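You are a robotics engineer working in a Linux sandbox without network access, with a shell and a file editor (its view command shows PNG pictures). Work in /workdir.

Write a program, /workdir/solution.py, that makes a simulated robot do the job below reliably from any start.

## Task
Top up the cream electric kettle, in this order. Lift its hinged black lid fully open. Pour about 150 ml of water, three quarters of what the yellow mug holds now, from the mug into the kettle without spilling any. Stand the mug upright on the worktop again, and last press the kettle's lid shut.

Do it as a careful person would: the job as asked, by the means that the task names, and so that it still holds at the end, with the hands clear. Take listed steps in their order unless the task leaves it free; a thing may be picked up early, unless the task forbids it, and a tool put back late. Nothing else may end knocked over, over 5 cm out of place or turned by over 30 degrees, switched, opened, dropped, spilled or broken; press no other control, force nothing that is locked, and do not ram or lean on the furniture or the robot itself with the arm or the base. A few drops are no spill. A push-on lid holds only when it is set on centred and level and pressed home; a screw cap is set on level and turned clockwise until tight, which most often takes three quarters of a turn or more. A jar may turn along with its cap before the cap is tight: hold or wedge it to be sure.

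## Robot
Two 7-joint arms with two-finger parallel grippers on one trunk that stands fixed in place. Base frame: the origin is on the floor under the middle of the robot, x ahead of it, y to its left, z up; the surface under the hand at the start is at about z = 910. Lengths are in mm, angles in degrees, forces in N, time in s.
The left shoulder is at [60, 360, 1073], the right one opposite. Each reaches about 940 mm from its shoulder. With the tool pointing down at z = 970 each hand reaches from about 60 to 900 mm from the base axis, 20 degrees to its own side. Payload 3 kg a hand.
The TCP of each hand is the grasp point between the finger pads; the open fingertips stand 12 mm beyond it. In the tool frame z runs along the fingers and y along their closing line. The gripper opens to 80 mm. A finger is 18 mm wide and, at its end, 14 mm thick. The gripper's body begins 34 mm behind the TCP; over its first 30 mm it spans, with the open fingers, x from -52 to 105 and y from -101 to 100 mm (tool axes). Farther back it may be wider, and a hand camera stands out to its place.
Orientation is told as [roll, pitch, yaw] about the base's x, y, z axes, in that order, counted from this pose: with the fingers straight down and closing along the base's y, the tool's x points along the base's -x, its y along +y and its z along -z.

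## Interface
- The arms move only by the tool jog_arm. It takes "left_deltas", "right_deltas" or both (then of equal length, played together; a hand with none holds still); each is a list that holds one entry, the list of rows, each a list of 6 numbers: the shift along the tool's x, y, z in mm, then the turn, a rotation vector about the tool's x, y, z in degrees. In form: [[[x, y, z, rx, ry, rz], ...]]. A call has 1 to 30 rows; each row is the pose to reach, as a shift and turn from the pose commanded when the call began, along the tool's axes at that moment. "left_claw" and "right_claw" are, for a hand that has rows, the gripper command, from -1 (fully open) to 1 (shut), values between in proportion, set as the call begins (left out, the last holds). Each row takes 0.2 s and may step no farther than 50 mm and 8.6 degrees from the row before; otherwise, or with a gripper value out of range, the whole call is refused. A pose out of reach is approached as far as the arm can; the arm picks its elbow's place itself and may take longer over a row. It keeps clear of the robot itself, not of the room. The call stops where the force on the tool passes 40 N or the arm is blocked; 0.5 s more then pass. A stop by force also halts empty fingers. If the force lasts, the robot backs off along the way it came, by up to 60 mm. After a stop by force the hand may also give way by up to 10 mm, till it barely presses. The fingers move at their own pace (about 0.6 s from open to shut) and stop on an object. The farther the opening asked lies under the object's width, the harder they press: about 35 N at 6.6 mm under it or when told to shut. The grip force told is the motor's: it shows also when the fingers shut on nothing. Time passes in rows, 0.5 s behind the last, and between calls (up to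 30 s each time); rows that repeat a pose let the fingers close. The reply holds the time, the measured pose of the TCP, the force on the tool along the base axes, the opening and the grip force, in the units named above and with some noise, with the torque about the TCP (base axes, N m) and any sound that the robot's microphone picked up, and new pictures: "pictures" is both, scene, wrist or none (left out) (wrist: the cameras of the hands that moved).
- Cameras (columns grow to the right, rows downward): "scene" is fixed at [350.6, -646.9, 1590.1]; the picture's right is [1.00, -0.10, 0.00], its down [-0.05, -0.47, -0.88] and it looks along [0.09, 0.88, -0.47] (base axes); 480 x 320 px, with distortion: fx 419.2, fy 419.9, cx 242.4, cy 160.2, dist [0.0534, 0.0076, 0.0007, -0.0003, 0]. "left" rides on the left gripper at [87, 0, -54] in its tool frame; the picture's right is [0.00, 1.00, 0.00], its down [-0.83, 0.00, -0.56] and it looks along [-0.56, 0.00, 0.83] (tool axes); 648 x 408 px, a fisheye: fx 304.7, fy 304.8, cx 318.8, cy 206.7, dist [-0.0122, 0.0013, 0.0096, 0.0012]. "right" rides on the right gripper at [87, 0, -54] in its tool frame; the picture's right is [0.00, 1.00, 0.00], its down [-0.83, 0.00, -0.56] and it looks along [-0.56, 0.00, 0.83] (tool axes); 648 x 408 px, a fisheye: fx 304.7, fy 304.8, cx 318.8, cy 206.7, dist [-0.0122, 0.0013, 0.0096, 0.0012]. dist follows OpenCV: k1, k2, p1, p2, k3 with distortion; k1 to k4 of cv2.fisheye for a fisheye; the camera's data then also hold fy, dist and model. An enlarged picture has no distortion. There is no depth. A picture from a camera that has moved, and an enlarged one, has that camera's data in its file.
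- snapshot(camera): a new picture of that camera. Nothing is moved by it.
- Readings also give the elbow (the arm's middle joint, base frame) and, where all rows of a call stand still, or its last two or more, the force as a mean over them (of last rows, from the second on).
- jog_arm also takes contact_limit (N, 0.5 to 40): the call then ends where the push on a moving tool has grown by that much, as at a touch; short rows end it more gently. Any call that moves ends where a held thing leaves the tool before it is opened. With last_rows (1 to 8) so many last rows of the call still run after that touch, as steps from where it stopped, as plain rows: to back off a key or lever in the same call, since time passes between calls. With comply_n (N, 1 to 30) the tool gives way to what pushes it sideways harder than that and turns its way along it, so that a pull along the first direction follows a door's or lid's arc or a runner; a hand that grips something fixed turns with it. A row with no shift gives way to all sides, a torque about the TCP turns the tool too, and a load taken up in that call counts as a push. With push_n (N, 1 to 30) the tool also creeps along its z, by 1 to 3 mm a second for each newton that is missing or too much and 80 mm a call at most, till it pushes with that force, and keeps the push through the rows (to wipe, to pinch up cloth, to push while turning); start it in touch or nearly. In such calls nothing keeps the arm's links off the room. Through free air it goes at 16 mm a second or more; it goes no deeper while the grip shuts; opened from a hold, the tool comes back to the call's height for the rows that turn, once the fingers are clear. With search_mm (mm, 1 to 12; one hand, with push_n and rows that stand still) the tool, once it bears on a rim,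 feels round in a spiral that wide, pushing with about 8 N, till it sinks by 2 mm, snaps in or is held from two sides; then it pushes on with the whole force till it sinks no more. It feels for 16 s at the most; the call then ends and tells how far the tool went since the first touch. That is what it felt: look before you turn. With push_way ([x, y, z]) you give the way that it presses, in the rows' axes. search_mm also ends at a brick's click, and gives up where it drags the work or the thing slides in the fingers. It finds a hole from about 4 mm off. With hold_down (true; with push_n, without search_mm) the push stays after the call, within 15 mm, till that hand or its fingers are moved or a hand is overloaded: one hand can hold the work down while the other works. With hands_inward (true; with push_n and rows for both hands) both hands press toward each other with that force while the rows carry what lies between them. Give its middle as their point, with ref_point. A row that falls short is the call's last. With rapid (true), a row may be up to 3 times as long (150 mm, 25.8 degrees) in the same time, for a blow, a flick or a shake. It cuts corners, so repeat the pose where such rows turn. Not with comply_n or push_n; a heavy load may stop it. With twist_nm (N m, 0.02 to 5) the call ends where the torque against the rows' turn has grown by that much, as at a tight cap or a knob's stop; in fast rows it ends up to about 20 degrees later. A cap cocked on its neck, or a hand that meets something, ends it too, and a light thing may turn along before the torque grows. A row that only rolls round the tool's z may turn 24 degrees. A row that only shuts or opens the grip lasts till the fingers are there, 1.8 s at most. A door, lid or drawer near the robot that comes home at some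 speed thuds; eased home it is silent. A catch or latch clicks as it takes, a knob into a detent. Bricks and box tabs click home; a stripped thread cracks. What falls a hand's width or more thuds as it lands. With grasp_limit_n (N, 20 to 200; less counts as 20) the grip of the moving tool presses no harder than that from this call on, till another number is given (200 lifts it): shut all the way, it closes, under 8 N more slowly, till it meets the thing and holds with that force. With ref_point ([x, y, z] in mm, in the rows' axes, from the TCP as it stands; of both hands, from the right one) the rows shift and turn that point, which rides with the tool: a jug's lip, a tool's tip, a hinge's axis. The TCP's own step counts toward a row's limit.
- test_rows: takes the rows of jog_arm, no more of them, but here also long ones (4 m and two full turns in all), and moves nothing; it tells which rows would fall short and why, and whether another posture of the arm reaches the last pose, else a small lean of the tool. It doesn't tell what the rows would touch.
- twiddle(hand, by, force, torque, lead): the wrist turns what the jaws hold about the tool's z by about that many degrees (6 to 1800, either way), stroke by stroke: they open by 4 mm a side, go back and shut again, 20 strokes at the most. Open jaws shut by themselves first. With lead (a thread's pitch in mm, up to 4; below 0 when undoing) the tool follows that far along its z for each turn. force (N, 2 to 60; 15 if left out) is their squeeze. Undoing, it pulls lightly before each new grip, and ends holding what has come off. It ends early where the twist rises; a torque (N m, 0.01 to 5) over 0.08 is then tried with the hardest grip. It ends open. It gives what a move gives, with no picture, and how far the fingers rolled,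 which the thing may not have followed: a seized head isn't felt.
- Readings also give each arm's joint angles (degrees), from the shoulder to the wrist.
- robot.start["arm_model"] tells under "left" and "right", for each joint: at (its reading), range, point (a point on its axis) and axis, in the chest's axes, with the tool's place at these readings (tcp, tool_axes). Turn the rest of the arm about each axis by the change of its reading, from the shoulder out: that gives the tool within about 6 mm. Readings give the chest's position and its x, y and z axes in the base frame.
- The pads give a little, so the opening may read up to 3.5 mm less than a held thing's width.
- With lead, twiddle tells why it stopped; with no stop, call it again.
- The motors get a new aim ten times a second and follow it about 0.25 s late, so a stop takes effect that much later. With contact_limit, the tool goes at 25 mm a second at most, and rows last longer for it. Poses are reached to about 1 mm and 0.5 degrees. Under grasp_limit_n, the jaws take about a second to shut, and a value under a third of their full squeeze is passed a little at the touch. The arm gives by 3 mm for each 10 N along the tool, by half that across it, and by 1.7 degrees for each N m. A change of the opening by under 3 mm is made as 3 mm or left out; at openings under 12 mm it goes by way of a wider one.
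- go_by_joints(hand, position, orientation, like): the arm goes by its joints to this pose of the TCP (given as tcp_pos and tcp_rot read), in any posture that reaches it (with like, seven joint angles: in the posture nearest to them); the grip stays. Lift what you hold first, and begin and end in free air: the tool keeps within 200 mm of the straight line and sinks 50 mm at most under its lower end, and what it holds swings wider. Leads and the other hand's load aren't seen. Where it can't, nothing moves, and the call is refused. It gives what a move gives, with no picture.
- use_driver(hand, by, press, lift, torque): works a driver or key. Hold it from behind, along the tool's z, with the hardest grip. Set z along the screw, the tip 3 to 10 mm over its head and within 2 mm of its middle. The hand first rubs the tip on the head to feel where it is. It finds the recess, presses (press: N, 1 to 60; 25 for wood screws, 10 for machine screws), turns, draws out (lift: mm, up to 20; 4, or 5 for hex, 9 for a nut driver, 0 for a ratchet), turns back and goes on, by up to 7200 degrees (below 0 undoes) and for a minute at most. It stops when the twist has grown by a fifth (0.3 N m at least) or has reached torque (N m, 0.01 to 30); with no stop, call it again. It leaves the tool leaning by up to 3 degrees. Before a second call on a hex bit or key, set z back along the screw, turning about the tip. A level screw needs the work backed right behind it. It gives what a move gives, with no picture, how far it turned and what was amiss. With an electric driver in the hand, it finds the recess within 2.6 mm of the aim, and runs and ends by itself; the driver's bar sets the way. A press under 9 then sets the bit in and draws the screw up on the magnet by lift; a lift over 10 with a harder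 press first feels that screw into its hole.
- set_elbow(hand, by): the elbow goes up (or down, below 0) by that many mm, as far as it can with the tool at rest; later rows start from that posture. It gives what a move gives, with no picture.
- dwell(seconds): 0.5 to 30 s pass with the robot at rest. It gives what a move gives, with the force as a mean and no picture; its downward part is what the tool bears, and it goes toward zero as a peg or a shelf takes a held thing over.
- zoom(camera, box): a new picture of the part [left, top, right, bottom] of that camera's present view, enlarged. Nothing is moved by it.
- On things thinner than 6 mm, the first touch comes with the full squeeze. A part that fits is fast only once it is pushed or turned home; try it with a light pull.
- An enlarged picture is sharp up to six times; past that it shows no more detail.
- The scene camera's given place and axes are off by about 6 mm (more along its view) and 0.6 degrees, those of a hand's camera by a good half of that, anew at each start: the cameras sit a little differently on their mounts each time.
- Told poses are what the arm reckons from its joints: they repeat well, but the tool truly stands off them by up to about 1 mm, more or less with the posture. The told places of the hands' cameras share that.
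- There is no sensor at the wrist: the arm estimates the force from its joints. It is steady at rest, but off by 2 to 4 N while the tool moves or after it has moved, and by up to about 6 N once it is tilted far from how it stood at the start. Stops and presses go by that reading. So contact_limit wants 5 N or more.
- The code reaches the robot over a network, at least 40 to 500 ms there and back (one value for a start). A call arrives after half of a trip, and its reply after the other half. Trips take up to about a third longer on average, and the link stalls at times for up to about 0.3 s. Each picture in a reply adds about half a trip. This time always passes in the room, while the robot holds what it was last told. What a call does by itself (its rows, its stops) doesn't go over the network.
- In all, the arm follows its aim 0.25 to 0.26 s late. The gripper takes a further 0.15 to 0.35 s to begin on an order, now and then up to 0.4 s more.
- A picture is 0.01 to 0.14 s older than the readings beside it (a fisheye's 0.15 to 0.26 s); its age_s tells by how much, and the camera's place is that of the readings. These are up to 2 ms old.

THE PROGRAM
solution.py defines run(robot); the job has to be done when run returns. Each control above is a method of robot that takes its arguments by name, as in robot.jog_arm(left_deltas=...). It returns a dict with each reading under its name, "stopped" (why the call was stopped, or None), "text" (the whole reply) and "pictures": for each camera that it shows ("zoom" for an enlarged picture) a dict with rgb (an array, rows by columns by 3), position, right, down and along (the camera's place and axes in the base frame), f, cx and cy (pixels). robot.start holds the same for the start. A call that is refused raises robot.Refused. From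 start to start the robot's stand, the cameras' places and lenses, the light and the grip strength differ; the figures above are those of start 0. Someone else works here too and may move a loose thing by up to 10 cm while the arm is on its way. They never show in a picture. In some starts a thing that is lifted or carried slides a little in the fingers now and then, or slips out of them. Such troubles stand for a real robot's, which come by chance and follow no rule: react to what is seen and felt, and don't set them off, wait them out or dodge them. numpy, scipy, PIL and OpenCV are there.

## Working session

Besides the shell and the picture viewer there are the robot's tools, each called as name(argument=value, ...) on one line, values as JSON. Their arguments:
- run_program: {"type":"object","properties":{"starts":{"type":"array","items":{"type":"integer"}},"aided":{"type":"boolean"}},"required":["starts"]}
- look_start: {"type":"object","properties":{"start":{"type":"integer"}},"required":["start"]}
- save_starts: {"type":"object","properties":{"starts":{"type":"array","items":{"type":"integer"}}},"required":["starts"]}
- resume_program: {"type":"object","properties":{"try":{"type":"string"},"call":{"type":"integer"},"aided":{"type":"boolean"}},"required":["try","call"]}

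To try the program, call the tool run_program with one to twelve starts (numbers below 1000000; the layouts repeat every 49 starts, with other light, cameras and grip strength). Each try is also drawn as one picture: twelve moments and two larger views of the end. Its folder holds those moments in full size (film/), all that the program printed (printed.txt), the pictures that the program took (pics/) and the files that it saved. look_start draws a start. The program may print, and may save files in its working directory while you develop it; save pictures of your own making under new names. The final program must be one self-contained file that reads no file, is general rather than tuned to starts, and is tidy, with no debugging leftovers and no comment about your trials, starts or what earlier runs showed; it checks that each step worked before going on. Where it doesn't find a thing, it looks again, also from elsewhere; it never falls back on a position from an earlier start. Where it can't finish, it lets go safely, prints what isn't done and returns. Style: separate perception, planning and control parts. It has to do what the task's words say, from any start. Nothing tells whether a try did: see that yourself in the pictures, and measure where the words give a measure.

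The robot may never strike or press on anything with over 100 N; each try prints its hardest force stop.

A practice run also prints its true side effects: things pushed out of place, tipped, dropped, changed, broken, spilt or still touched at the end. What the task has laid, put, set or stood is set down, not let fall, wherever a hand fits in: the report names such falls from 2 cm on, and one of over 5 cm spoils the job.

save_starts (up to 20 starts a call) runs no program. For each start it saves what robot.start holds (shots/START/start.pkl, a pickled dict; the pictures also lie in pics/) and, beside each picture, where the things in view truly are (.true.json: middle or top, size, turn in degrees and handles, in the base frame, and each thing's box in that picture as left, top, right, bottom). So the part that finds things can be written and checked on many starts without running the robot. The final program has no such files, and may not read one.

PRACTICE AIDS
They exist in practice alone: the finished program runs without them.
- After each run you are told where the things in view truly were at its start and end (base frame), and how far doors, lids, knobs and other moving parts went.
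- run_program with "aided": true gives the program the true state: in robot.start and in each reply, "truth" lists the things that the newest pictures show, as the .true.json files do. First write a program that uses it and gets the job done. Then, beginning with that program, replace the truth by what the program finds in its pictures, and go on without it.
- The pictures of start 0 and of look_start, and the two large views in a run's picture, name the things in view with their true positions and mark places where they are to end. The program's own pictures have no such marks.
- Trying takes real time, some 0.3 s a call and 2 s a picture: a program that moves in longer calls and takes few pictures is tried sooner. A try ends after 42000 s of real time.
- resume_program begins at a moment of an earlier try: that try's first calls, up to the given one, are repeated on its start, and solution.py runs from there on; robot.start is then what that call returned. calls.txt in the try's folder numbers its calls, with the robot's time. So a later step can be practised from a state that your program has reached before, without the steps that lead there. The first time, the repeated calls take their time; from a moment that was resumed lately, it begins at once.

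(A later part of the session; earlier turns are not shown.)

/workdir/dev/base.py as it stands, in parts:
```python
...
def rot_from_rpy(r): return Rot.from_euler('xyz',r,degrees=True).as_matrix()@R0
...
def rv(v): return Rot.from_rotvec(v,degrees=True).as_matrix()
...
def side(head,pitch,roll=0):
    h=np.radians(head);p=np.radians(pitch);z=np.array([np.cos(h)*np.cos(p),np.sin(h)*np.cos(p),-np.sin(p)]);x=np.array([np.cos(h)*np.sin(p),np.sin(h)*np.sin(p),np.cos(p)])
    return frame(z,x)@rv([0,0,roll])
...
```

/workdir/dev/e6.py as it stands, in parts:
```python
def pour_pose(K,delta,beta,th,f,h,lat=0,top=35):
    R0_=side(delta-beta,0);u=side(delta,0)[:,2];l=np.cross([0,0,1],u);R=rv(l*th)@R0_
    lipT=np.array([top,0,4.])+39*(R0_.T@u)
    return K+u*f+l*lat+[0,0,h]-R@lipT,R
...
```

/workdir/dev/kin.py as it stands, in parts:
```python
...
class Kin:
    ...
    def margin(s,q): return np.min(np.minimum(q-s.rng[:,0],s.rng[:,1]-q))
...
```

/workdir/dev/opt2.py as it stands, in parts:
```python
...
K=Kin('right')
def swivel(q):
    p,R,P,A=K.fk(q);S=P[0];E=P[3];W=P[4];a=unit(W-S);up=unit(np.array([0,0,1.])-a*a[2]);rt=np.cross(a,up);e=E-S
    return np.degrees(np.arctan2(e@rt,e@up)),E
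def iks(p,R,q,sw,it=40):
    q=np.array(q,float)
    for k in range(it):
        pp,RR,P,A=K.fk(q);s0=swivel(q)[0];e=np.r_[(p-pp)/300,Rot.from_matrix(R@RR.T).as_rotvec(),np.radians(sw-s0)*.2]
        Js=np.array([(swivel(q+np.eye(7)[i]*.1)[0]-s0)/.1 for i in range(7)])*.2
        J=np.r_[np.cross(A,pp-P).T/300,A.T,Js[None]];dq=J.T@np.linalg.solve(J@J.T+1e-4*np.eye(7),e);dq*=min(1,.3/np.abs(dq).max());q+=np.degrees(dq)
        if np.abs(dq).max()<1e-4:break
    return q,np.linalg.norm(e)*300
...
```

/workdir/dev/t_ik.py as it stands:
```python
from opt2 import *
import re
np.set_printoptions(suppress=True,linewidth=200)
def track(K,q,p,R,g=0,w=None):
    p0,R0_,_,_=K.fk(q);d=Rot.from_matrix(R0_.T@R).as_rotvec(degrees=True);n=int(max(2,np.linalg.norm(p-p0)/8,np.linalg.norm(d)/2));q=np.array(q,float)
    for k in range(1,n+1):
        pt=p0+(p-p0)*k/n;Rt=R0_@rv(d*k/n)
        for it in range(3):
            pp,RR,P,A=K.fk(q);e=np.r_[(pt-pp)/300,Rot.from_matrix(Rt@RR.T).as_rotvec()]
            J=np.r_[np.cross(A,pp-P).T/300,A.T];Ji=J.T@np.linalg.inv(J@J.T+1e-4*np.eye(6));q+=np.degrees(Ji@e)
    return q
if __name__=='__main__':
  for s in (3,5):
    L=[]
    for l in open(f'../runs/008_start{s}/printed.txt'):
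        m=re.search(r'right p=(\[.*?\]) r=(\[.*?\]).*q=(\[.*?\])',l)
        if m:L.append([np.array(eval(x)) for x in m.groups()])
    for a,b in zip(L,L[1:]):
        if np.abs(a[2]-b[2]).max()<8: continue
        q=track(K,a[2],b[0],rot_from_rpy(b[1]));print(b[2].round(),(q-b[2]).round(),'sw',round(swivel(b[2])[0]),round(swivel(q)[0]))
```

View /workdir/dev/m1.png

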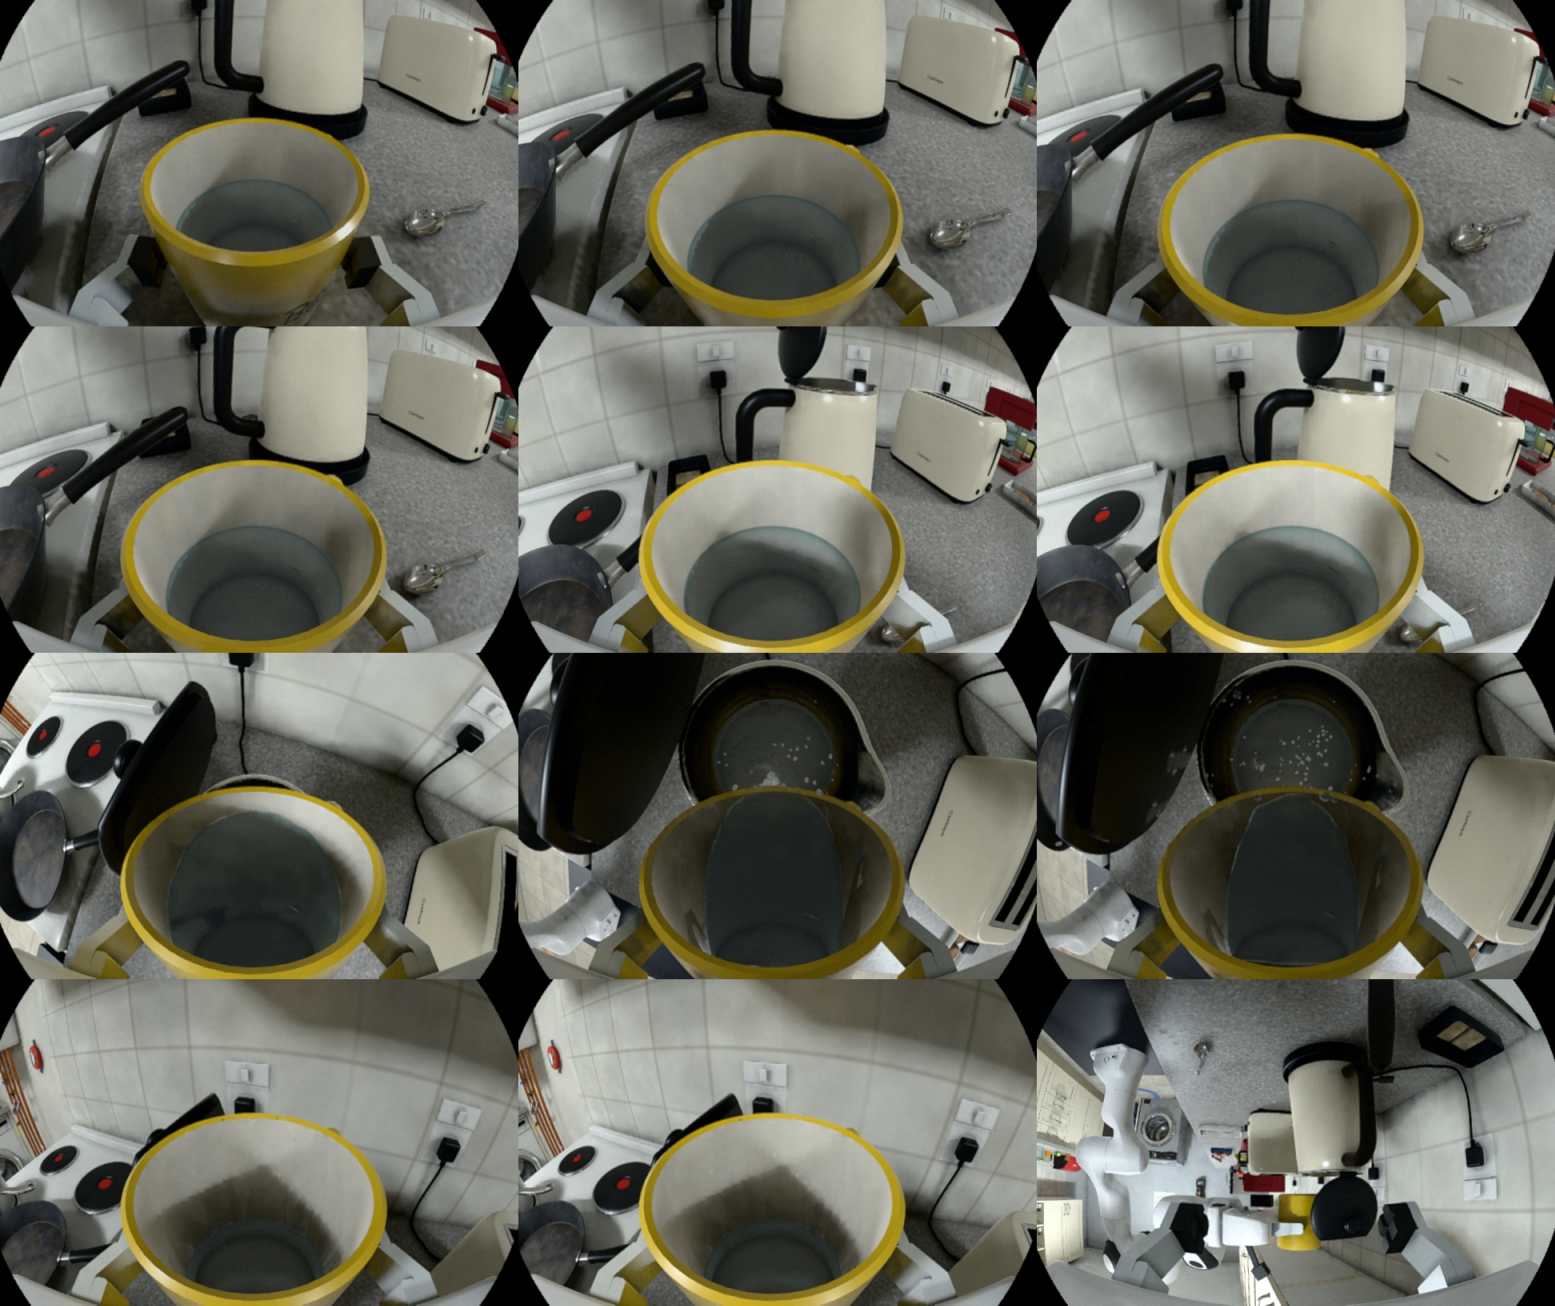

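```bash
cd /workdir/runs && sed -n 8,34p 008_start1/printed.txt | cut -c1-170; echo; sed -n 8,30p 008_start5/printed.txt | cut -c1-170; nproc; free -g
```

```text
t=18.1 right p=[719.8, -101.0, 1148.1] r=[-0.3, 50.1, -170.4] F=[-1.3, 1.3, -0.4] T=[-0.41, -0.06, 0.09] w=44.0 g=0.0 q=[38.3, 10.1, -20.0, 113.8, -31.8, 8.4, -139.9] sto
t=20.1 right p=[719.8, -101.3, 1148.5] r=[-0.3, 50.0, -170.3] F=[-0.5, 1.0, 1.6] T=[-0.14, -0.01, 0.23] w=23.1 g=22.8 q=[38.2, 10.0, -19.8, 113.8, -31.6, 8.6, -140.3] sto
t=21.2 right p=[719.6, -101.1, 1148.6] r=[0.9, 49.6, -169.6] F=[-1.6, 0.8, -3.4] T=[-0.09, -0.08, 0.01] w=23.2 g=22.9 q=[38.4, 10.0, -19.8, 113.5, -32.0, 9.5, -140.3] sto
   TRUE kettle lid {'centre': [719.0, -85.0, 1125.0], 'now': 0.1}
   TRUE kettle {'centre': [720.0, -57.0, 1024.0], 'yaw': 90.0, 'tilt': 0, 'foot_top_z': [926.0, 1122.0]}
t=22.5 right p=[719.7, -100.9, 1148.9] r=[2.5, 49.7, -168.3] F=[-1.9, -0.3, -5.0] T=[-0.1, -0.06, 0.05] w=23.1 g=22.7 q=[39.1, 10.0, -20.6, 113.2, -34.1, 10.1, -139.0] st
   TRUE kettle lid {'centre': [719.0, -84.0, 1125.0], 'now': 0.1}
   TRUE kettle {'centre': [720.0, -57.0, 1024.0], 'yaw': 90.0, 'tilt': 0, 'foot_top_z': [926.0, 1122.0]}
t=23.7 right p=[720.0, -99.6, 1149.4] r=[3.9, 49.3, -167.1] F=[-2.7, 1.6, -7.9] T=[-0.16, -0.05, 0.1] w=23.1 g=22.5 q=[39.2, 10.1, -20.5, 112.7, -34.3, 11.1, -139.5] stop
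   TRUE kettle lid {'centre': [720.0, -84.0, 1125.0], 'now': 0.1}
   TRUE kettle {'centre': [720.0, -56.0, 1024.0], 'yaw': 90.0, 'tilt': 0, 'foot_top_z': [926.0, 1123.0]}
t=25.0 right p=[720.4, -98.9, 1150.1] r=[5.7, 49.3, -165.7] F=[-1.4, 2.5, -11.3] T=[-0.2, -0.13, 0.01] w=23.0 g=23.4 q=[39.8, 10.2, -21.0, 112.4, -36.1, 11.8, -138.6] sto
   TRUE kettle lid {'centre': [720.0, -83.0, 1126.0], 'now': 0.1}
   TRUE kettle {'centre': [720.0, -56.0, 1024.0], 'yaw': 90.0, 'tilt': 1, 'foot_top_z': [925.0, 1123.0]}
t=26.2 right p=[720.8, -98.5, 1151.8] r=[9.0, 48.6, -163.1] F=[-0.8, 2.0, -12.9] T=[-0.29, 0.04, -0.02] w=23.0 g=22.9 q=[40.4, 10.2, -21.3, 111.5, -37.8, 14.0, -138.6] st
   TRUE kettle lid {'centre': [721.0, -83.0, 1127.0], 'now': 0.1}
   TRUE kettle {'centre': [720.0, -58.0, 1025.0], 'yaw': 90.0, 'tilt': 2, 'foot_top_z': [924.0, 1127.0]}
t=31.3 right p=[719.3, -12.0, 1202.7] r=[77.7, -0.5, -129.4] F=[-1.8, 2.4, -4.7] T=[-0.12, 0.04, -0.07] w=23.1 g=23.0 q=[60.1, 29.6, -24.9, 81.1, -70.2, 71.0, -165.6] sto
   TRUE kettle lid {'centre': [720.0, -40.0, 1183.0], 'now': 81.6}
   TRUE kettle {'centre': [720.0, -61.0, 1024.0], 'yaw': 91.0, 'tilt': 0, 'foot_top_z': [926.0, 1122.0]}
t=33.8 right p=[719.6, -12.2, 1202.8] r=[77.5, -0.3, -129.6] F=[-1.1, 2.4, 1.8] T=[-0.28, 0.2, -0.06] w=44.1 g=0.1 q=[60.0, 29.6, -24.9, 81.0, -70.0, 71.0, -165.4] stop=N
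t=35.4 right p=[666.4, 31.0, 1217.5] r=[77.7, -0.9, -129.4] F=[-0.1, 1.8, 1.7] T=[-0.24, 0.13, -0.2] w=44.1 g=0.0 q=[65.2, 27.5, -22.7, 81.6, -69.8, 78.2, -165.9] stop=No
   TRUE kettle lid {'centre': [720.0, -39.0, 1182.0], 'now': 81.9}
   TRUE kettle {'centre': [721.0, -61.0, 1024.0], 'yaw': 91.0, 'tilt': 0, 'foot_top_z': [926.0, 1122.0]}
t=39.1 right p=[569.4, -28.4, 1232.0] r=[0.0, 50.2, 175.1] F=[-1.6, 0.8, -0.1] T=[-0.28, 0.08, 0.01] w=44.1 g=0.1 q=[60.4, -9.7, -20.2, 118.4, -55.8, 44.8, -103.4] stop=N
t=40.5 right p=[644.4, -108.8, 1196.5] r=[0.0, 44.9, -180.0] F=[-1.6, 1.9, 0.6] T=[-0.41, 0.17, 0.0] w=79.9 g=0.1 q=[55.6, -5.1, -30.4, 119.3, -42.6, 29.5, -124.7] stop=N
t=42.2 right p=[549.5, -28.2, 1231.6] r=[0.1, 54.8, -179.8] F=[-1.5, 1.2, -0.5] T=[-0.3, 0.05, -0.04] w=79.9 g=0.0 q=[61.4, -14.1, -20.6, 124.1, -64.9, 40.4, -99.3] stop=

t=17.8 right p=[619.6, -51.8, 1148.2] r=[-0.1, 50.1, -170.0] F=[0.5, -0.7, 2.0] T=[0.01, -0.26, 0.07] w=43.9 g=0.2 q=[28.9, -1.6, -2.3, 124.2, -56.5, 15.2, -113.6] stop=N
t=19.8 right p=[619.3, -51.2, 1149.4] r=[-0.4, 50.3, -170.3] F=[-0.4, -1.5, 4.1] T=[0.1, -0.17, 0.2] w=22.8 g=35.7 q=[28.8, -1.7, -2.3, 124.2, -56.8, 15.0, -113.3] stop=N
t=21.0 right p=[619.5, -51.3, 1149.5] r=[0.2, 49.9, -169.7] F=[-1.2, -2.3, 0.3] T=[0.4, -0.19, 0.08] w=22.8 g=35.7 q=[28.9, -1.7, -2.2, 124.1, -55.7, 15.4, -114.6] stop=N
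   TRUE kettle lid {'centre': [620.0, -35.0, 1125.0], 'now': 0.1}
   TRUE kettle {'centre': [620.0, -7.0, 1024.0], 'yaw': 90.0, 'tilt': 0, 'foot_top_z': [926.0, 1122.0]}
t=22.3 right p=[619.6, -50.9, 1149.9] r=[2.2, 49.6, -168.2] F=[-1.2, -2.1, -2.9] T=[0.42, -0.02, 0.16] w=22.8 g=36.3 q=[29.1, -1.7, -2.0, 123.7, -55.5, 16.9, -115.5] stop
   TRUE kettle lid {'centre': [620.0, -34.0, 1125.0], 'now': 0.1}
   TRUE kettle {'centre': [620.0, -7.0, 1024.0], 'yaw': 90.0, 'tilt': 0, 'foot_top_z': [926.0, 1122.0]}
t=23.7 right p=[620.0, -50.2, 1150.3] r=[3.7, 49.5, -167.0] F=[0.1, -0.7, -6.6] T=[0.49, -0.09, 0.2] w=22.8 g=36.3 q=[29.3, -1.6, -1.8, 123.5, -55.9, 17.8, -115.8] stop=N
   TRUE kettle lid {'centre': [620.0, -34.0, 1125.0], 'now': 0.1}
   TRUE kettle {'centre': [620.0, -6.0, 1024.0], 'yaw': 90.0, 'tilt': 0, 'foot_top_z': [926.0, 1122.0]}
t=24.9 right p=[620.8, -49.1, 1150.9] r=[5.3, 49.0, -165.7] F=[0.6, -0.4, -9.0] T=[0.18, -0.07, 0.16] w=22.8 g=36.4 q=[29.4, -1.5, -1.6, 123.0, -55.1, 18.9, -117.3] stop=
   TRUE kettle lid {'centre': [621.0, -33.0, 1125.0], 'now': 0.2}
   TRUE kettle {'centre': [621.0, -6.0, 1024.0], 'yaw': 91.0, 'tilt': 1, 'foot_top_z': [925.0, 1123.0]}
t=26.2 right p=[619.8, -49.3, 1156.0] r=[9.5, 48.3, -162.7] F=[-1.9, -1.1, -4.0] T=[-0.28, 0.03, 0.0] w=22.8 g=35.9 q=[29.9, -1.8, -1.1, 122.2, -54.9, 22.2, -119.2] stop=
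   TRUE kettle lid {'centre': [620.0, -35.0, 1129.0], 'now': 4.3}
   TRUE kettle {'centre': [620.0, -7.0, 1024.0], 'yaw': 91.0, 'tilt': 0, 'foot_top_z': [926.0, 1122.0]}
t=31.3 right p=[619.0, 37.8, 1202.6] r=[78.0, -1.0, -129.4] F=[-0.5, -0.5, 0.4] T=[-0.16, -0.17, -0.29] w=22.8 g=36.1 q=[46.4, 21.8, 7.3, 89.3, -80.3, 89.3, -159.8] stop=
   TRUE kettle lid {'centre': [619.0, 15.0, 1182.0], 'now': 81.4}
   TRUE kettle {'centre': [620.0, -6.0, 1024.0], 'yaw': 90.0, 'tilt': 0, 'foot_top_z': [926.0, 1122.0]}
t=33.1 right p=[620.2, 37.4, 1201.6] r=[78.0, -1.0, -129.4] F=[2.6, 1.0, 0.2] T=[-0.11, -0.18, -0.37] w=43.9 g=0.1 q=[46.3, 21.8, 7.2, 89.3, -80.4, 89.1, -159.8] stop=Non
t=34.8 right p=[566.7, 81.1, 1216.9] r=[78.0, -1.0, -129.4] F=[2.7, 1.8, -1.2] T=[-0.08, -0.28, -0.3] w=43.9 g=0.0 q=[51.3, 22.6, 9.7, 86.1, -78.9, 96.5, -160.6] stop=Non
   TRUE kettle lid {'centre': [619.0, 16.0, 1182.0], 'now': 81.8}
2
               total        used        free      shared  buff/cache   available
Mem:               3           0           3           0           0           3
Swap:              0           0           0
```

```bash
cd /workdir/dev && cat > t_seq.py <<'EOF'
from t_ik import *
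import sys
print(K.rng.T)
tab=np.array([[0,30,-30,104],[12,45,0,92],[25,57,12,80],[32,60,18,75],[44,60,25,68],[60,60,22,55],[76,60,15,30]],float)
def seq(Kc,mug,lh=10,mh=0):
    knob=Kc+[0,-13,26];hinge=Kc+[0,62,3];Rg=side(lh,40)
    arc=lambda b:(hinge+rv([-b,0,0])@(knob-hinge),rv([-b,0,0])@Rg)
    def pp(th):
        d,f,h=[np.interp(th,tab[:,0],tab[:,i]) for i in (1,2,3)];p,R=pour_pose(d,30,th,f,h,top=35);return Kc+p,R
    u=side(mh,0)[:,2]
    S=[('look',knob-Rg[:,2]*110,Rg),('knob',knob,Rg)]+[('arc%d'%b,*arc(b)) for b in (20,40,60,83)]
    p,R=arc(83);S+=[('back',p-70*R[:,2],R),('way',Kc+[-150,60,110],side(-5,40)),('rim',Kc+[-75,-20,75],side(0,45)),('way',Kc+[-170,60,110],side(0,35)),
      ('muglook',mug-45*u+[0,0,115],side(mh,35)),('pre',mug-70*u,side(mh,0)),('grasp',mug,side(mh,0)),('lift',mug+[0,0,120],side(mh,0)),('stage',Kc+[-200,40,105],side(0,0))]
    S+=[('pour%d'%t,*pp(t)) for t in (0,12,25,32,44,60,76,60,44,32,25,12,0)]
    S+=[('stage',Kc+[-200,40,105],side(0,0)),('lift',mug+[0,0,120],side(mh,0)),('grasp',mug,side(mh,0)),('pre',mug-70*u,side(mh,0)),('muglook',mug-45*u+[0,0,115],side(mh,35)),('way',Kc+[-150,60,110],side(-5,40)),('back',p-70*R[:,2],R)]
    S+=[('arc%d'%b,*arc(b)) for b in (83,60,40,20,0)]
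    return S
OFF=np.array([[0,0],[100,-50],[0,-50],[50,-100],[50,-50.]])
if __name__=='__main__':
  READY=(np.array([400,-150,1260.]),side(0,40))
  for sw in (0,30,45,60):
    q=np.array([54.8,-33.1,-9.6,150.5,-117.3,54.8,-55.6]);q=track(K,q,*READY)
    for s in np.linspace(swivel(q)[0],sw,8): q,e=iks(*READY,q,s)
    q0=q;print('sw',sw,q0.round(),swivel(q0)[1].round())
    for l in range(5):
        q=q0;o=np.r_[OFF[l],0];rows=[]
        for n,p,R in seq(np.array([620,-38,1122.])+o,np.array([390,130,967.])+o):
            q=track(K,q,p,R);rows.append((n,K.margin(q),int(np.argmin(np.minimum(q-K.rng[:,0],K.rng[:,1]-q)))+1,q[5],swivel(q)[0],q.round(),swivel(q)[1].round()))
        w=sorted(rows,key=lambda r:r[1])[:3];s=min(rows,key=lambda r:abs(r[3]))
        print('  ',l,[(r[0],round(r[1]),r[2]) for r in w],'q6min',s[0],round(s[3]),'sw',round(min(r[4] for r in rows)),round(max(r[4] for r in rows)))
        if len(sys.argv)>1 and sw==int(sys.argv[1]) and l in (0,1):
            for r in rows: print('       ',r[0],round(r[1]),round(r[4]),r[5],r[6])
EOF
python3 t_seq.py
```

```text
[[-164.  -99. -164.    6. -164.  -33. -209.]
 [ 164.   99.  164.  174.  164.  179.  119.]]
sw 0 [  41.  -50.   -0.  149.  -43.   48. -119.] [ -83. -483. 1339.]
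   0 [('pour25', 14, 5), ('pour25', 19, 5), ('pour76', 22, 7)] q6min pour25 0 sw -10 14
   1 [('pour76', -214, 5), ('pour60', -208, 5), ('pour60', -208, 5)] q6min pour25 -1 sw -12 6
   2 [('pour76', -43, 5), ('pour60', -37, 5), ('pour60', -37, 5)] q6min pour25 0 sw -4 11
   3 [('pour32', -96, 5), ('pour32', -91, 5), ('pour44', -89, 5)] q6min pour25 -1 sw -4 52
   4 [('pour76', -221, 5), ('pour60', -214, 5), ('pour60', -214, 5)] q6min pour25 -2 sw -7 7
sw 30 [  75.  -54.  -20.  146.  -64.   68. -105.] [  32. -571. 1320.]
   0 [('pour12', 29, 5), ('pour12', 29, 5), ('stage', 30, 4)] q6min pour32 11 sw -26 36
   1 [('pour76', -55, 6), ('pour60', -47, 6), ('pour60', -47, 6)] q6min lift 1 sw -100 28
   2 [('stage', 22, 4), ('stage', 22, 4), ('pour12', 26, 5)] q6min pour32 6 sw -21 42
   3 [('pour76', -47, 6), ('pour60', -39, 6), ('pour60', -39, 6)] q6min grasp -2 sw -97 36
   4 [('pour76', -51, 6), ('pour60', -42, 6), ('pour60', -41, 6)] q6min lift 4 sw -94 28
sw 45 [  90.  -60.  -28.  145.  -72.   79. -101.] [  99. -596. 1295.]
   0 [('pre', -43, 1), ('pour76', -41, 6), ('grasp', -38, 1)] q6min pour25 -2 sw -68 52
   1 [('arc0', -6343, 5), ('arc20', -6333, 5), ('arc40', -6324, 5)] q6min pour25 -6 sw -150 53
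   2 [('back', -20, 1), ('back', -19, 1), ('arc83', -13, 1)] q6min pour32 29 sw -28 59
   3 [('pour76', -216, 5), ('pour60', -200, 5), ('pour60', -200, 5)] q6min pour32 0 sw -30 64
   4 [('pour76', -222, 5), ('pour60', -203, 5), ('pour60', -202, 5)] q6min pour25 -2 sw -37 56
sw 60 [104. -67. -32. 144. -79.  92. -98.] [ 167. -605. 1261.]
   0 [('pre', -44, 1), ('pre', -42, 1), ('pour76', -42, 6)] q6min pour25 -2 sw -70 68
   1 [('pre', -22, 1), ('back', -22, 1), ('back', -20, 1)] q6min pour32 14 sw 24 75
   2 [('pre', -35, 1), ('grasp', -30, 1), ('back', -20, 1)] q6min pour32 30 sw -28 73
   3 [('pre', -21, 1), ('grasp', -17, 1), ('pre', -16, 1)] q6min pour32 15 sw 15 80
   4 [('pre', -29, 1), ('pre', -26, 1), ('grasp', -25, 1)] q6min pour32 19 sw 15 74
```

```bash
cd /workdir/dev && python3 t_seq.py 60 | sed -n '/^sw 60/,$p' | cut -c1-120
```

```text
sw 60 [104. -67. -32. 144. -79.  92. -98.] [ 167. -605. 1261.]
   0 [('pre', -44, 1), ('pre', -42, 1), ('pour76', -42, 6)] q6min pour25 -2 sw -70 68
        look 41 63 [ 119.  -58.  -59.  130.  -94.   73. -105.] [ 240. -541. 1277.]
        knob 36 63 [ 128.  -58.  -76.  122. -104.   65. -104.] [ 281. -512. 1259.]
        arc20 28 54 [ 136.  -48.  -77.  114.  -97.   77. -118.] [ 275. -457. 1299.]
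        arc40 15 45 [ 149.  -39.  -85.  106.  -94.   88. -131.] [ 269. -392. 1322.]
        arc60 -2 40 [ 166.  -36.  -98.   97.  -97.  100. -144.] [ 270. -328. 1321.]
        arc83 -20 38 [ 184.  -39. -113.   90. -107.  111. -161.] [ 275. -267. 1300.]
        back -28 39 [ 192.  -39. -112.   86. -106.  118. -161.] [ 263. -238. 1298.]
        way 23 55 [141. -49. -60. 120. -90.  95. -85.] [ 268. -438. 1312.]
        rim 35 68 [129. -61. -62. 125. -95.  87. -98.] [ 278. -514. 1261.]
        way 27 54 [137. -50. -57. 126. -95.  92. -85.] [ 264. -455. 1310.]
        muglook -2 40 [166. -38. -81. 127. -93.  89. -61.] [ 257. -324. 1331.]
        pre -42 34 [ 206.  -39. -119.  131. -116.  114.  -36.] [ 237. -195. 1292.]
        grasp -37 32 [ 201.  -38. -123.  129. -122.  107.  -38.] [ 252. -214. 1293.]
        lift -23 21 [ 187.  -21. -108.  130. -113.   96.  -47.] [ 189. -266. 1358.]
        stage -21 -30 [ 185.   36. -134.  142.  -93.   40.  -53.] [ -83. -313. 1363.]
        pour0 -9 -14 [ 173.   19. -139.  136. -123.   39.  -35.] [  23. -301. 1392.]
        pour12 -9 -8 [ 173.   13. -146.  126. -143.   17.  -32.] [  63. -314. 1396.]
        pour25 -12 -3 [ 176.    5. -151.  114. -161.   -2.  -30.] [ 105. -323. 1394.]
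        pour32 17 -4 [ 147.    5. -129.  114. -125.  -10.  -72.] [ 117. -321. 1392.]
        pour44 -6 -41 [  99.   34.  -97.  102. -113.  -39.  -69.] [ 116. -182. 1341.]
        pour60 -26 -59 [  85.   47.  -95.   82. -122.  -59.  -57.] [ 162. -143. 1294.]
        pour76 -42 -70 [  72.   56.  -92.   62. -127.  -75.  -52.] [ 218. -139. 1254.]
        pour60 -25 -58 [  85.   47.  -95.   82. -122.  -58.  -57.] [ 162. -143. 1294.]
        pour44 -6 -40 [  99.   34.  -97.  102. -113.  -39.  -68.] [ 116. -183. 1341.]
        pour32 14 -4 [ 150.    4. -132.  115. -122.  -10.  -75.] [ 117. -322. 1392.]
        pour25 -18 -2 [ 182.    5. -158.  115. -158.   -2.  -33.] [ 106. -327. 1394.]
        pour12 -16 -6 [ 180.   12. -153.  127. -142.   18.  -35.] [  67. -322. 1397.]
        pour0 -17 -11 [ 181.   17. -145.  137. -123.   41.  -37.] [  31. -314. 1395.]
        stage -27 -25 [ 191.   32. -138.  142.  -95.   44.  -53.] [ -66. -329. 1372.]
        lift -28 16 [ 192.  -17. -114.  130. -110.   92.  -45.] [ 169. -261. 1364.]
        grasp -40 29 [ 204.  -36. -126.  129. -120.  105.  -37.] [ 239. -209. 1300.]
        pre -44 30 [ 208.  -37. -122.  131. -114.  112.  -35.] [ 223. -192. 1301.]
        muglook 1 28 [163. -26. -82. 127. -86.  79. -62.] [ 207. -319. 1362.]
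        way 29 46 [135. -41. -60. 120. -85.  88. -85.] [ 235. -436. 1338.]
        back -31 34 [ 195.  -36. -117.   86. -102.  115. -161.] [ 251. -234. 1306.]
        arc83 -23 33 [ 187.  -35. -118.   89. -103.  108. -160.] [ 263. -261. 1309.]
        arc60 -5 31 [ 169.  -30. -106.   97.  -91.   94. -144.] [ 247. -317. 1337.]
        arc40 16 31 [ 148.  -28.  -92.  106.  -85.   78. -131.] [ 231. -370. 1351.]
        arc20 32 38 [ 132.  -34.  -81.  114.  -87.   65. -117.] [ 232. -429. 1342.]
        arc0 40 46 [ 124.  -42.  -80.  121.  -95.   51. -102.] [ 240. -482. 1317.]
   1 [('pre', -22, 1), ('back', -22, 1), ('back', -20, 1)] q6min pour32 14 sw 24 75
        look 36 71 [ 121.  -63.  -67.  119.  -99.   69. -116.] [ 262. -550. 1245.]
        knob 32 72 [ 132.  -66.  -81.  109. -107.   62. -116.] [ 309. -516. 1215.]
        arc20 25 63 [ 139.  -56.  -83.  103. -104.   74. -128.] [ 308. -467. 1257.]
        arc40 14 55 [ 150.  -49.  -90.   95. -104.   85. -140.] [ 307. -407. 1281.]
        arc60 0 49 [ 164.  -45. -100.   88. -108.   95. -152.] [ 308. -347. 1285.]
        arc83 -15 44 [ 179.  -46. -112.   82. -117.  104. -168.] [ 310. -289. 1271.]
        back -20 44 [ 184.  -44. -111.   82. -115.  110. -167.] [ 296. -266. 1278.]
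        way 27 64 [137. -56. -65. 116. -99.  90. -95.] [ 288. -469. 1280.]
        rim 34 75 [ 129.  -65.  -68.  115. -101.   82. -108.] [ 292. -525. 1233.]
        way 31 64 [ 133.  -57.  -62.  123. -103.   87.  -95.] [ 280. -490. 1276.]
        muglook 10 53 [ 154.  -50.  -79.  129. -105.   89.  -70.] [ 305. -390. 1287.]
        pre -19 40 [ 183.  -44. -112.  137. -132.  111.  -41.] [ 296. -272. 1281.]
        grasp -16 39 [ 180.  -44. -116.  131. -139.  102.  -43.] [ 306. -287. 1275.]
        lift 0 32 [ 164.  -32.  -98.  132. -129.   93.  -51.] [ 252. -329. 1335.]
        stage 32 43 [ 116.  -45.  -59.  142. -132.   82.  -70.] [ 206. -502. 1328.]
        pour0 16 48 [ 116.  -46.  -78.  131. -148.   66.  -68.] [ 227. -518. 1305.]
        pour12 22 52 [ 116.  -49.  -83.  121. -142.   39.  -85.] [ 235. -530. 1290.]
        pour25 45 45 [ 119.  -42.  -91.  113. -118.   19. -113.] [ 234. -506. 1307.]
        pour32 44 40 [ 120.  -37.  -94.  112.  -98.   16. -133.] [ 229. -488. 1321.]
        pour44 43 40 [ 121.  -37.  -90.  111.  -79.   28. -155.] [ 229. -480. 1325.]
        pour60 38 40 [ 126.  -36.  -89.  105.  -68.   47. -170.] [ 235. -459. 1330.]
        pour76 27 39 [ 137.  -34.  -95.   98.  -64.   63. -180.] [ 249. -425. 1331.]
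        pour60 38 40 [ 126.  -36.  -89.  105.  -68.   47. -170.] [ 235. -459. 1330.]
        pour44 43 40 [ 121.  -36.  -91.  111.  -79.   28. -155.] [ 229. -478. 1326.]
        pour32 44 37 [ 120.  -35.  -95.  112.  -97.   14. -132.] [ 226. -481. 1327.]
        pour25 45 40 [ 119.  -37.  -93.  112. -118.   15. -109.] [ 227. -490. 1322.]
        pour12 22 48 [ 116.  -44.  -84.  120. -142.   37.  -82.] [ 227. -517. 1305.]
        pour0 18 44 [ 115.  -41.  -78.  130. -146.   63.  -65.] [ 216. -504. 1321.]
        stage 32 39 [ 113.  -41.  -57.  142. -131.   80.  -68.] [ 191. -494. 1341.]
        lift -4 24 [ 168.  -24. -103.  131. -125.   88.  -48.] [ 220. -313. 1354.]
        grasp -19 34 [ 183.  -40. -120.  131. -135.  100.  -41.] [ 289. -275. 1290.]
        pre -22 35 [ 186.  -39. -116.  137. -129.  107.  -38.] [ 276. -261. 1297.]
        muglook 13 42 [151. -40. -80. 129. -99.  80. -68.] [ 267. -381. 1325.]
        way 31 54 [133. -47. -67. 116. -92.  83. -94.] [ 258. -464. 1311.]
        back -22 39 [ 186.  -41. -116.   82. -111.  107. -166.] [ 286. -261. 1286.]
        arc83 -17 39 [ 181.  -43. -118.   81. -113.  101. -167.] [ 300. -282. 1280.]
        arc60 -2 42 [ 166.  -40. -106.   88. -102.   91. -151.] [ 294. -338. 1300.]
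        arc40 13 46 [ 151.  -41.  -96.   95.  -97.   79. -139.] [ 288. -394. 1305.]
        arc20 26 52 [ 138.  -47.  -89.  102.  -96.   66. -127.] [ 286. -451. 1290.]
        arc0 33 60 [ 131.  -55.  -87.  108. -100.   53. -114.] [ 289. -501. 1258.]
   2 [('pre', -35, 1), ('grasp', -30, 1), ('back', -20, 1)] q6min pour32 30 sw -28 73
   3 [('pre', -21, 1), ('grasp', -17, 1), ('pre', -16, 1)] q6min pour32 15 sw 15 80
   4 [('pre', -29, 1), ('pre', -26, 1), ('grasp', -25, 1)] q6min pour32 19 sw 15 74
```

```bash
cd /workdir/dev && grep -B1 ELB ../runs/008_start{1,5}/printed.txt | cut -c1-250 | head -12; cat > t_sw.py <<'EOF'
from t_seq import *
def dev(qa,qb):
    p0,R0,_,_=K.fk(qa);o=[]
    for s in np.linspace(0,1,11):
        p,R,_,_=K.fk(qa+(qb-qa)*s);o.append((np.linalg.norm(p-p0),np.degrees(np.arccos(np.clip(R[:,0]@R0[:,0],-1,1)))))
    return np.max(o,0).round(1)
for l in range(5):
  for dm in ([0,0],[0,90],[-40,-90],[90,0]):
    q=np.array([26.5,-37.4,-6.4,119.4,-4.1,97.9,-69.4]);q=track(K,q,np.array([380,-200,1300.]),rot_from_rpy([0,0,90]));q=track(K,q,np.array([380,-200,1300.]),rot_from_rpy([0,0,179]));o=np.r_[OFF[l],0]
    mm=[]
    for n,p,R in seq(np.array([620,-38,1122.])+o,np.array([390,130,967.])+o+np.r_[dm,0]):
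        q=track(K,q,p,R);mm.append((round(K.margin(q)),n))
        if n=='stage':break
    s0=swivel(q)[0];out=[]
    for t in (15,30,50):
        qq=q
        for s in np.linspace(s0,t,10): qq,e=iks(p,R,qq,s)
        out.append(dev(q,qq))
    print(l,dm,min(mm),round(s0),q.round(),out,qq.round())
EOF
python3 t_sw.py
```

```text
../runs/008_start1/printed.txt-t=51.6 right p=[519.6, -47.6, 1226.7] r=[6.9, 90.0, -173.0] F=[-0.9, 1.7, 1.3] T=[-0.5, 0.24, -0.01] w=79.9 g=0.0 q=[63.4, -20.0, -17.3, 138.8, -118.9, 56.1, -53.7] stop=None
../runs/008_start1/printed.txt:ELB [-71.9, -143.2, 1278.1] t=54.7 right p=[519.7, -47.7, 1226.5] r=[-35.7, 90.0, 144.3] F=[-1.3, 2.4, 0.6] T=[-0.48, 0.24, 0.0] w=79.9 g=0.1 q=[-41.9, -56.8, 62.6, 130.0, -114.5, 3.3, -17.4] stop=None  2.4, 0.6]
--
../runs/008_start1/printed.txt-[218.1, -639.0, 1134.8]
../runs/008_start1/printed.txt:ELB [164.8, -613.0, 1250.0] t=71.1 right p=[540.1, -123.5, 1225.7] r=[-133.6, 85.5, 74.8] F=[-1.2, 1.4, 0.7] T=[-0.63, 0.18, 0.13] w=79.9 g=0.1 q=[-83.3, 62.4, 115.2, 143.4, -160.7, 37.1, -68.5] stop=None
--
../runs/008_start5/printed.txt-t=51.0 right p=[420.1, 1.7, 1227.1] r=[51.3, 89.8, -128.7] F=[1.1, 1.0, 1.3] T=[-0.08, -0.09, -0.16] w=79.6 g=0.0 q=[48.6, -23.5, 11.5, 142.8, -102.7, 61.2, -56.1] stop=None
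../runs/008_start5/printed.txt:ELB [-150.1, -221.0, 1280.9] t=53.3 right p=[419.7, 2.2, 1226.6] r=[54.0, 89.8, -126.0] F=[0.6, 0.9, 0.8] T=[-0.09, -0.31, -0.33] w=79.6 g=0.1 q=[-17.4, -57.3, 57.7, 142.8, -76.6, 16.4, -56.4] stop=None orque: [-0.09, -
--
../runs/008_start5/printed.txt-[138.9, -445.9, 1377.9]
../runs/008_start5/printed.txt:ELB [78.8, -422.0, 1393.0] t=74.2 right p=[419.7, 2.0, 1227.2] r=[-141.7, 90.0, 38.4] F=[1.7, 0.5, -0.1] T=[0.01, -0.23, -0.23] w=79.6 g=0.0 q=[83.2, -24.5, -18.3, 143.5, -108.6, 73.4, -58.6] stop=None
[[-164.  -99. -164.    6. -164.  -33. -209.]
 [ 164.   99.  164.  174.  164.  179.  119.]]
0 [0, 0] (31, 'stage') -3 [  55.  -23.    6.  143. -104.   64.  -56.] [array([13.4,  1.3]), array([43.2,  4.2]), array([97. ,  9.3])] [ 135.  -52.  -57.  147. -129.  106.  -73.]
0 [0, 90] (31, 'stage') 0 [  61.  -23.    1.  143. -105.   66.  -57.] [array([10.2,  1. ]), array([37.2,  3.6]), array([87.4,  8.4])] [ 135.  -52.  -57.  147. -129.  106.  -73.]
0 [-40, -90] (27, 'lift') -6 [  47.  -24.   13.  143. -103.   61.  -56.] [array([18.1,  1.8]), array([51.2,  5. ]), array([109.3,  10.5])] [ 135.  -52.  -57.  147. -129.  106.  -73.]
0 [90, 0] (31, 'stage') -2 [  57.  -23.    4.  143. -104.   64.  -56.] [array([12.2,  1.2]), array([41.,  4.]), array([93.5,  9. ])] [ 135.  -52.  -57.  147. -129.  106.  -73.]
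1 [0, 0] (35, 'stage') 7 [  64.  -20.  -18.  139. -119.   57.  -54.] [array([3.5, 0.3]), array([24.8,  2.4]), array([67.6,  6.6])] [ 120.  -51.  -61.  143. -136.   87.  -74.]
1 [0, 90] (35, 'stage') 10 [  71.  -21.  -24.  139. -120.   58.  -55.] [array([1.6, 0.2]), array([19. ,  1.9]), array([57. ,  5.5])] [ 120.  -51.  -61.  143. -136.   87.  -74.]
1 [-40, -90] (23, 'pre') 5 [  57.  -19.  -12.  139. -118.   55.  -53.] [array([6.1, 0.6]), array([31.3,  3.1]), array([79.1,  7.7])] [ 120.  -51.  -61.  143. -136.   87.  -74.]
1 [90, 0] (35, 'stage') 9 [  68.  -21.  -22.  139. -119.   58.  -55.] [array([2.2, 0.2]), array([20.8,  2. ]), array([60.5,  5.8])] [ 120.  -51.  -61.  143. -136.   87.  -74.]
2 [0, 0] (24, 'stage') -5 [  47.  -32.    8.  150. -105.   57.  -56.] [array([11.8,  1.2]), array([35.1,  3.6]), array([79.8,  8.3])] [ 123.  -56.  -50.  154. -129.  102.  -75.]
2 [0, 90] (24, 'stage') -2 [  53.  -31.    3.  150. -106.   60.  -57.] [array([8.4, 0.9]), array([29.2,  3. ]), array([70.5,  7.3])] [ 123.  -56.  -50.  154. -129.  102.  -75.]
2 [-40, -90] (19, 'lift') -10 [  38.  -33.   16.  149. -104.   53.  -55.] [array([17.6,  1.8]), array([44.4,  4.6]), array([93.5,  9.7])] [ 123.  -56.  -50.  154. -129.  102.  -75.]
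2 [90, 0] (24, 'stage') -4 [  50.  -31.    6.  150. -106.   58.  -56.] [array([10.3,  1.1]), array([32.7,  3.4]), array([76. ,  7.9])] [ 123.  -56.  -50.  154. -129.  102.  -75.]
3 [0, 0] (24, 'stage') 2 [  48.  -32.   -3.  150. -116.   52.  -54.] [array([4.7, 0.5]), array([21.6,  2.4]), array([58.1,  6.5])] [ 107.  -57.  -50.  154. -132.   87.  -75.]
3 [0, 90] (24, 'stage') 5 [  53.  -33.   -8.  150. -117.   54.  -55.] [array([2.7, 0.3]), array([16.9,  1.9]), array([50. ,  5.6])] [ 107.  -57.  -50.  154. -132.   87.  -75.]
3 [-40, -90] (12, 'pre') -2 [  40.  -32.    3.  150. -116.   48.  -52.] [array([8.2, 0.9]), array([28.6,  3.2]), array([69.3,  7.7])] [ 107.  -57.  -50.  154. -132.   87.  -75.]
3 [90, 0] (24, 'stage') 4 [  51.  -33.   -6.  150. -117.   53.  -55.] [array([3.5, 0.4]), array([18.9,  2.1]), array([53.4,  5.9])] [ 107.  -57.  -50.  154. -132.   87.  -75.]
4 [0, 0] (29, 'stage') 2 [  54.  -25.   -3.  145. -113.   57.  -54.] [array([7.1, 0.7]), array([29.9,  3.1]), array([74.9,  7.6])] [ 120.  -53.  -55.  149. -132.   94.  -74.]
4 [0, 90] (29, 'stage') 4 [  59.  -26.   -8.  145. -114.   59.  -55.] [array([4.6, 0.5]), array([24.5,  2.5]), array([65.7,  6.7])] [ 120.  -53.  -55.  149. -132.   94.  -74.]
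4 [-40, -90] (20, 'pre') -2 [  46.  -25.    3.  144. -112.   54.  -53.] [array([10.8,  1.1]), array([37.1,  3.8]), array([86.5,  8.8])] [ 120.  -53.  -55.  149. -132.   94.  -74.]
4 [90, 0] (29, 'stage') 3 [  57.  -26.   -6.  145. -113.   58.  -55.] [array([5.7, 0.6]), array([27. ,  2.8]), array([70.1,  7.1])] [ 120.  -53.  -55.  149. -132.   94.  -74.]
```

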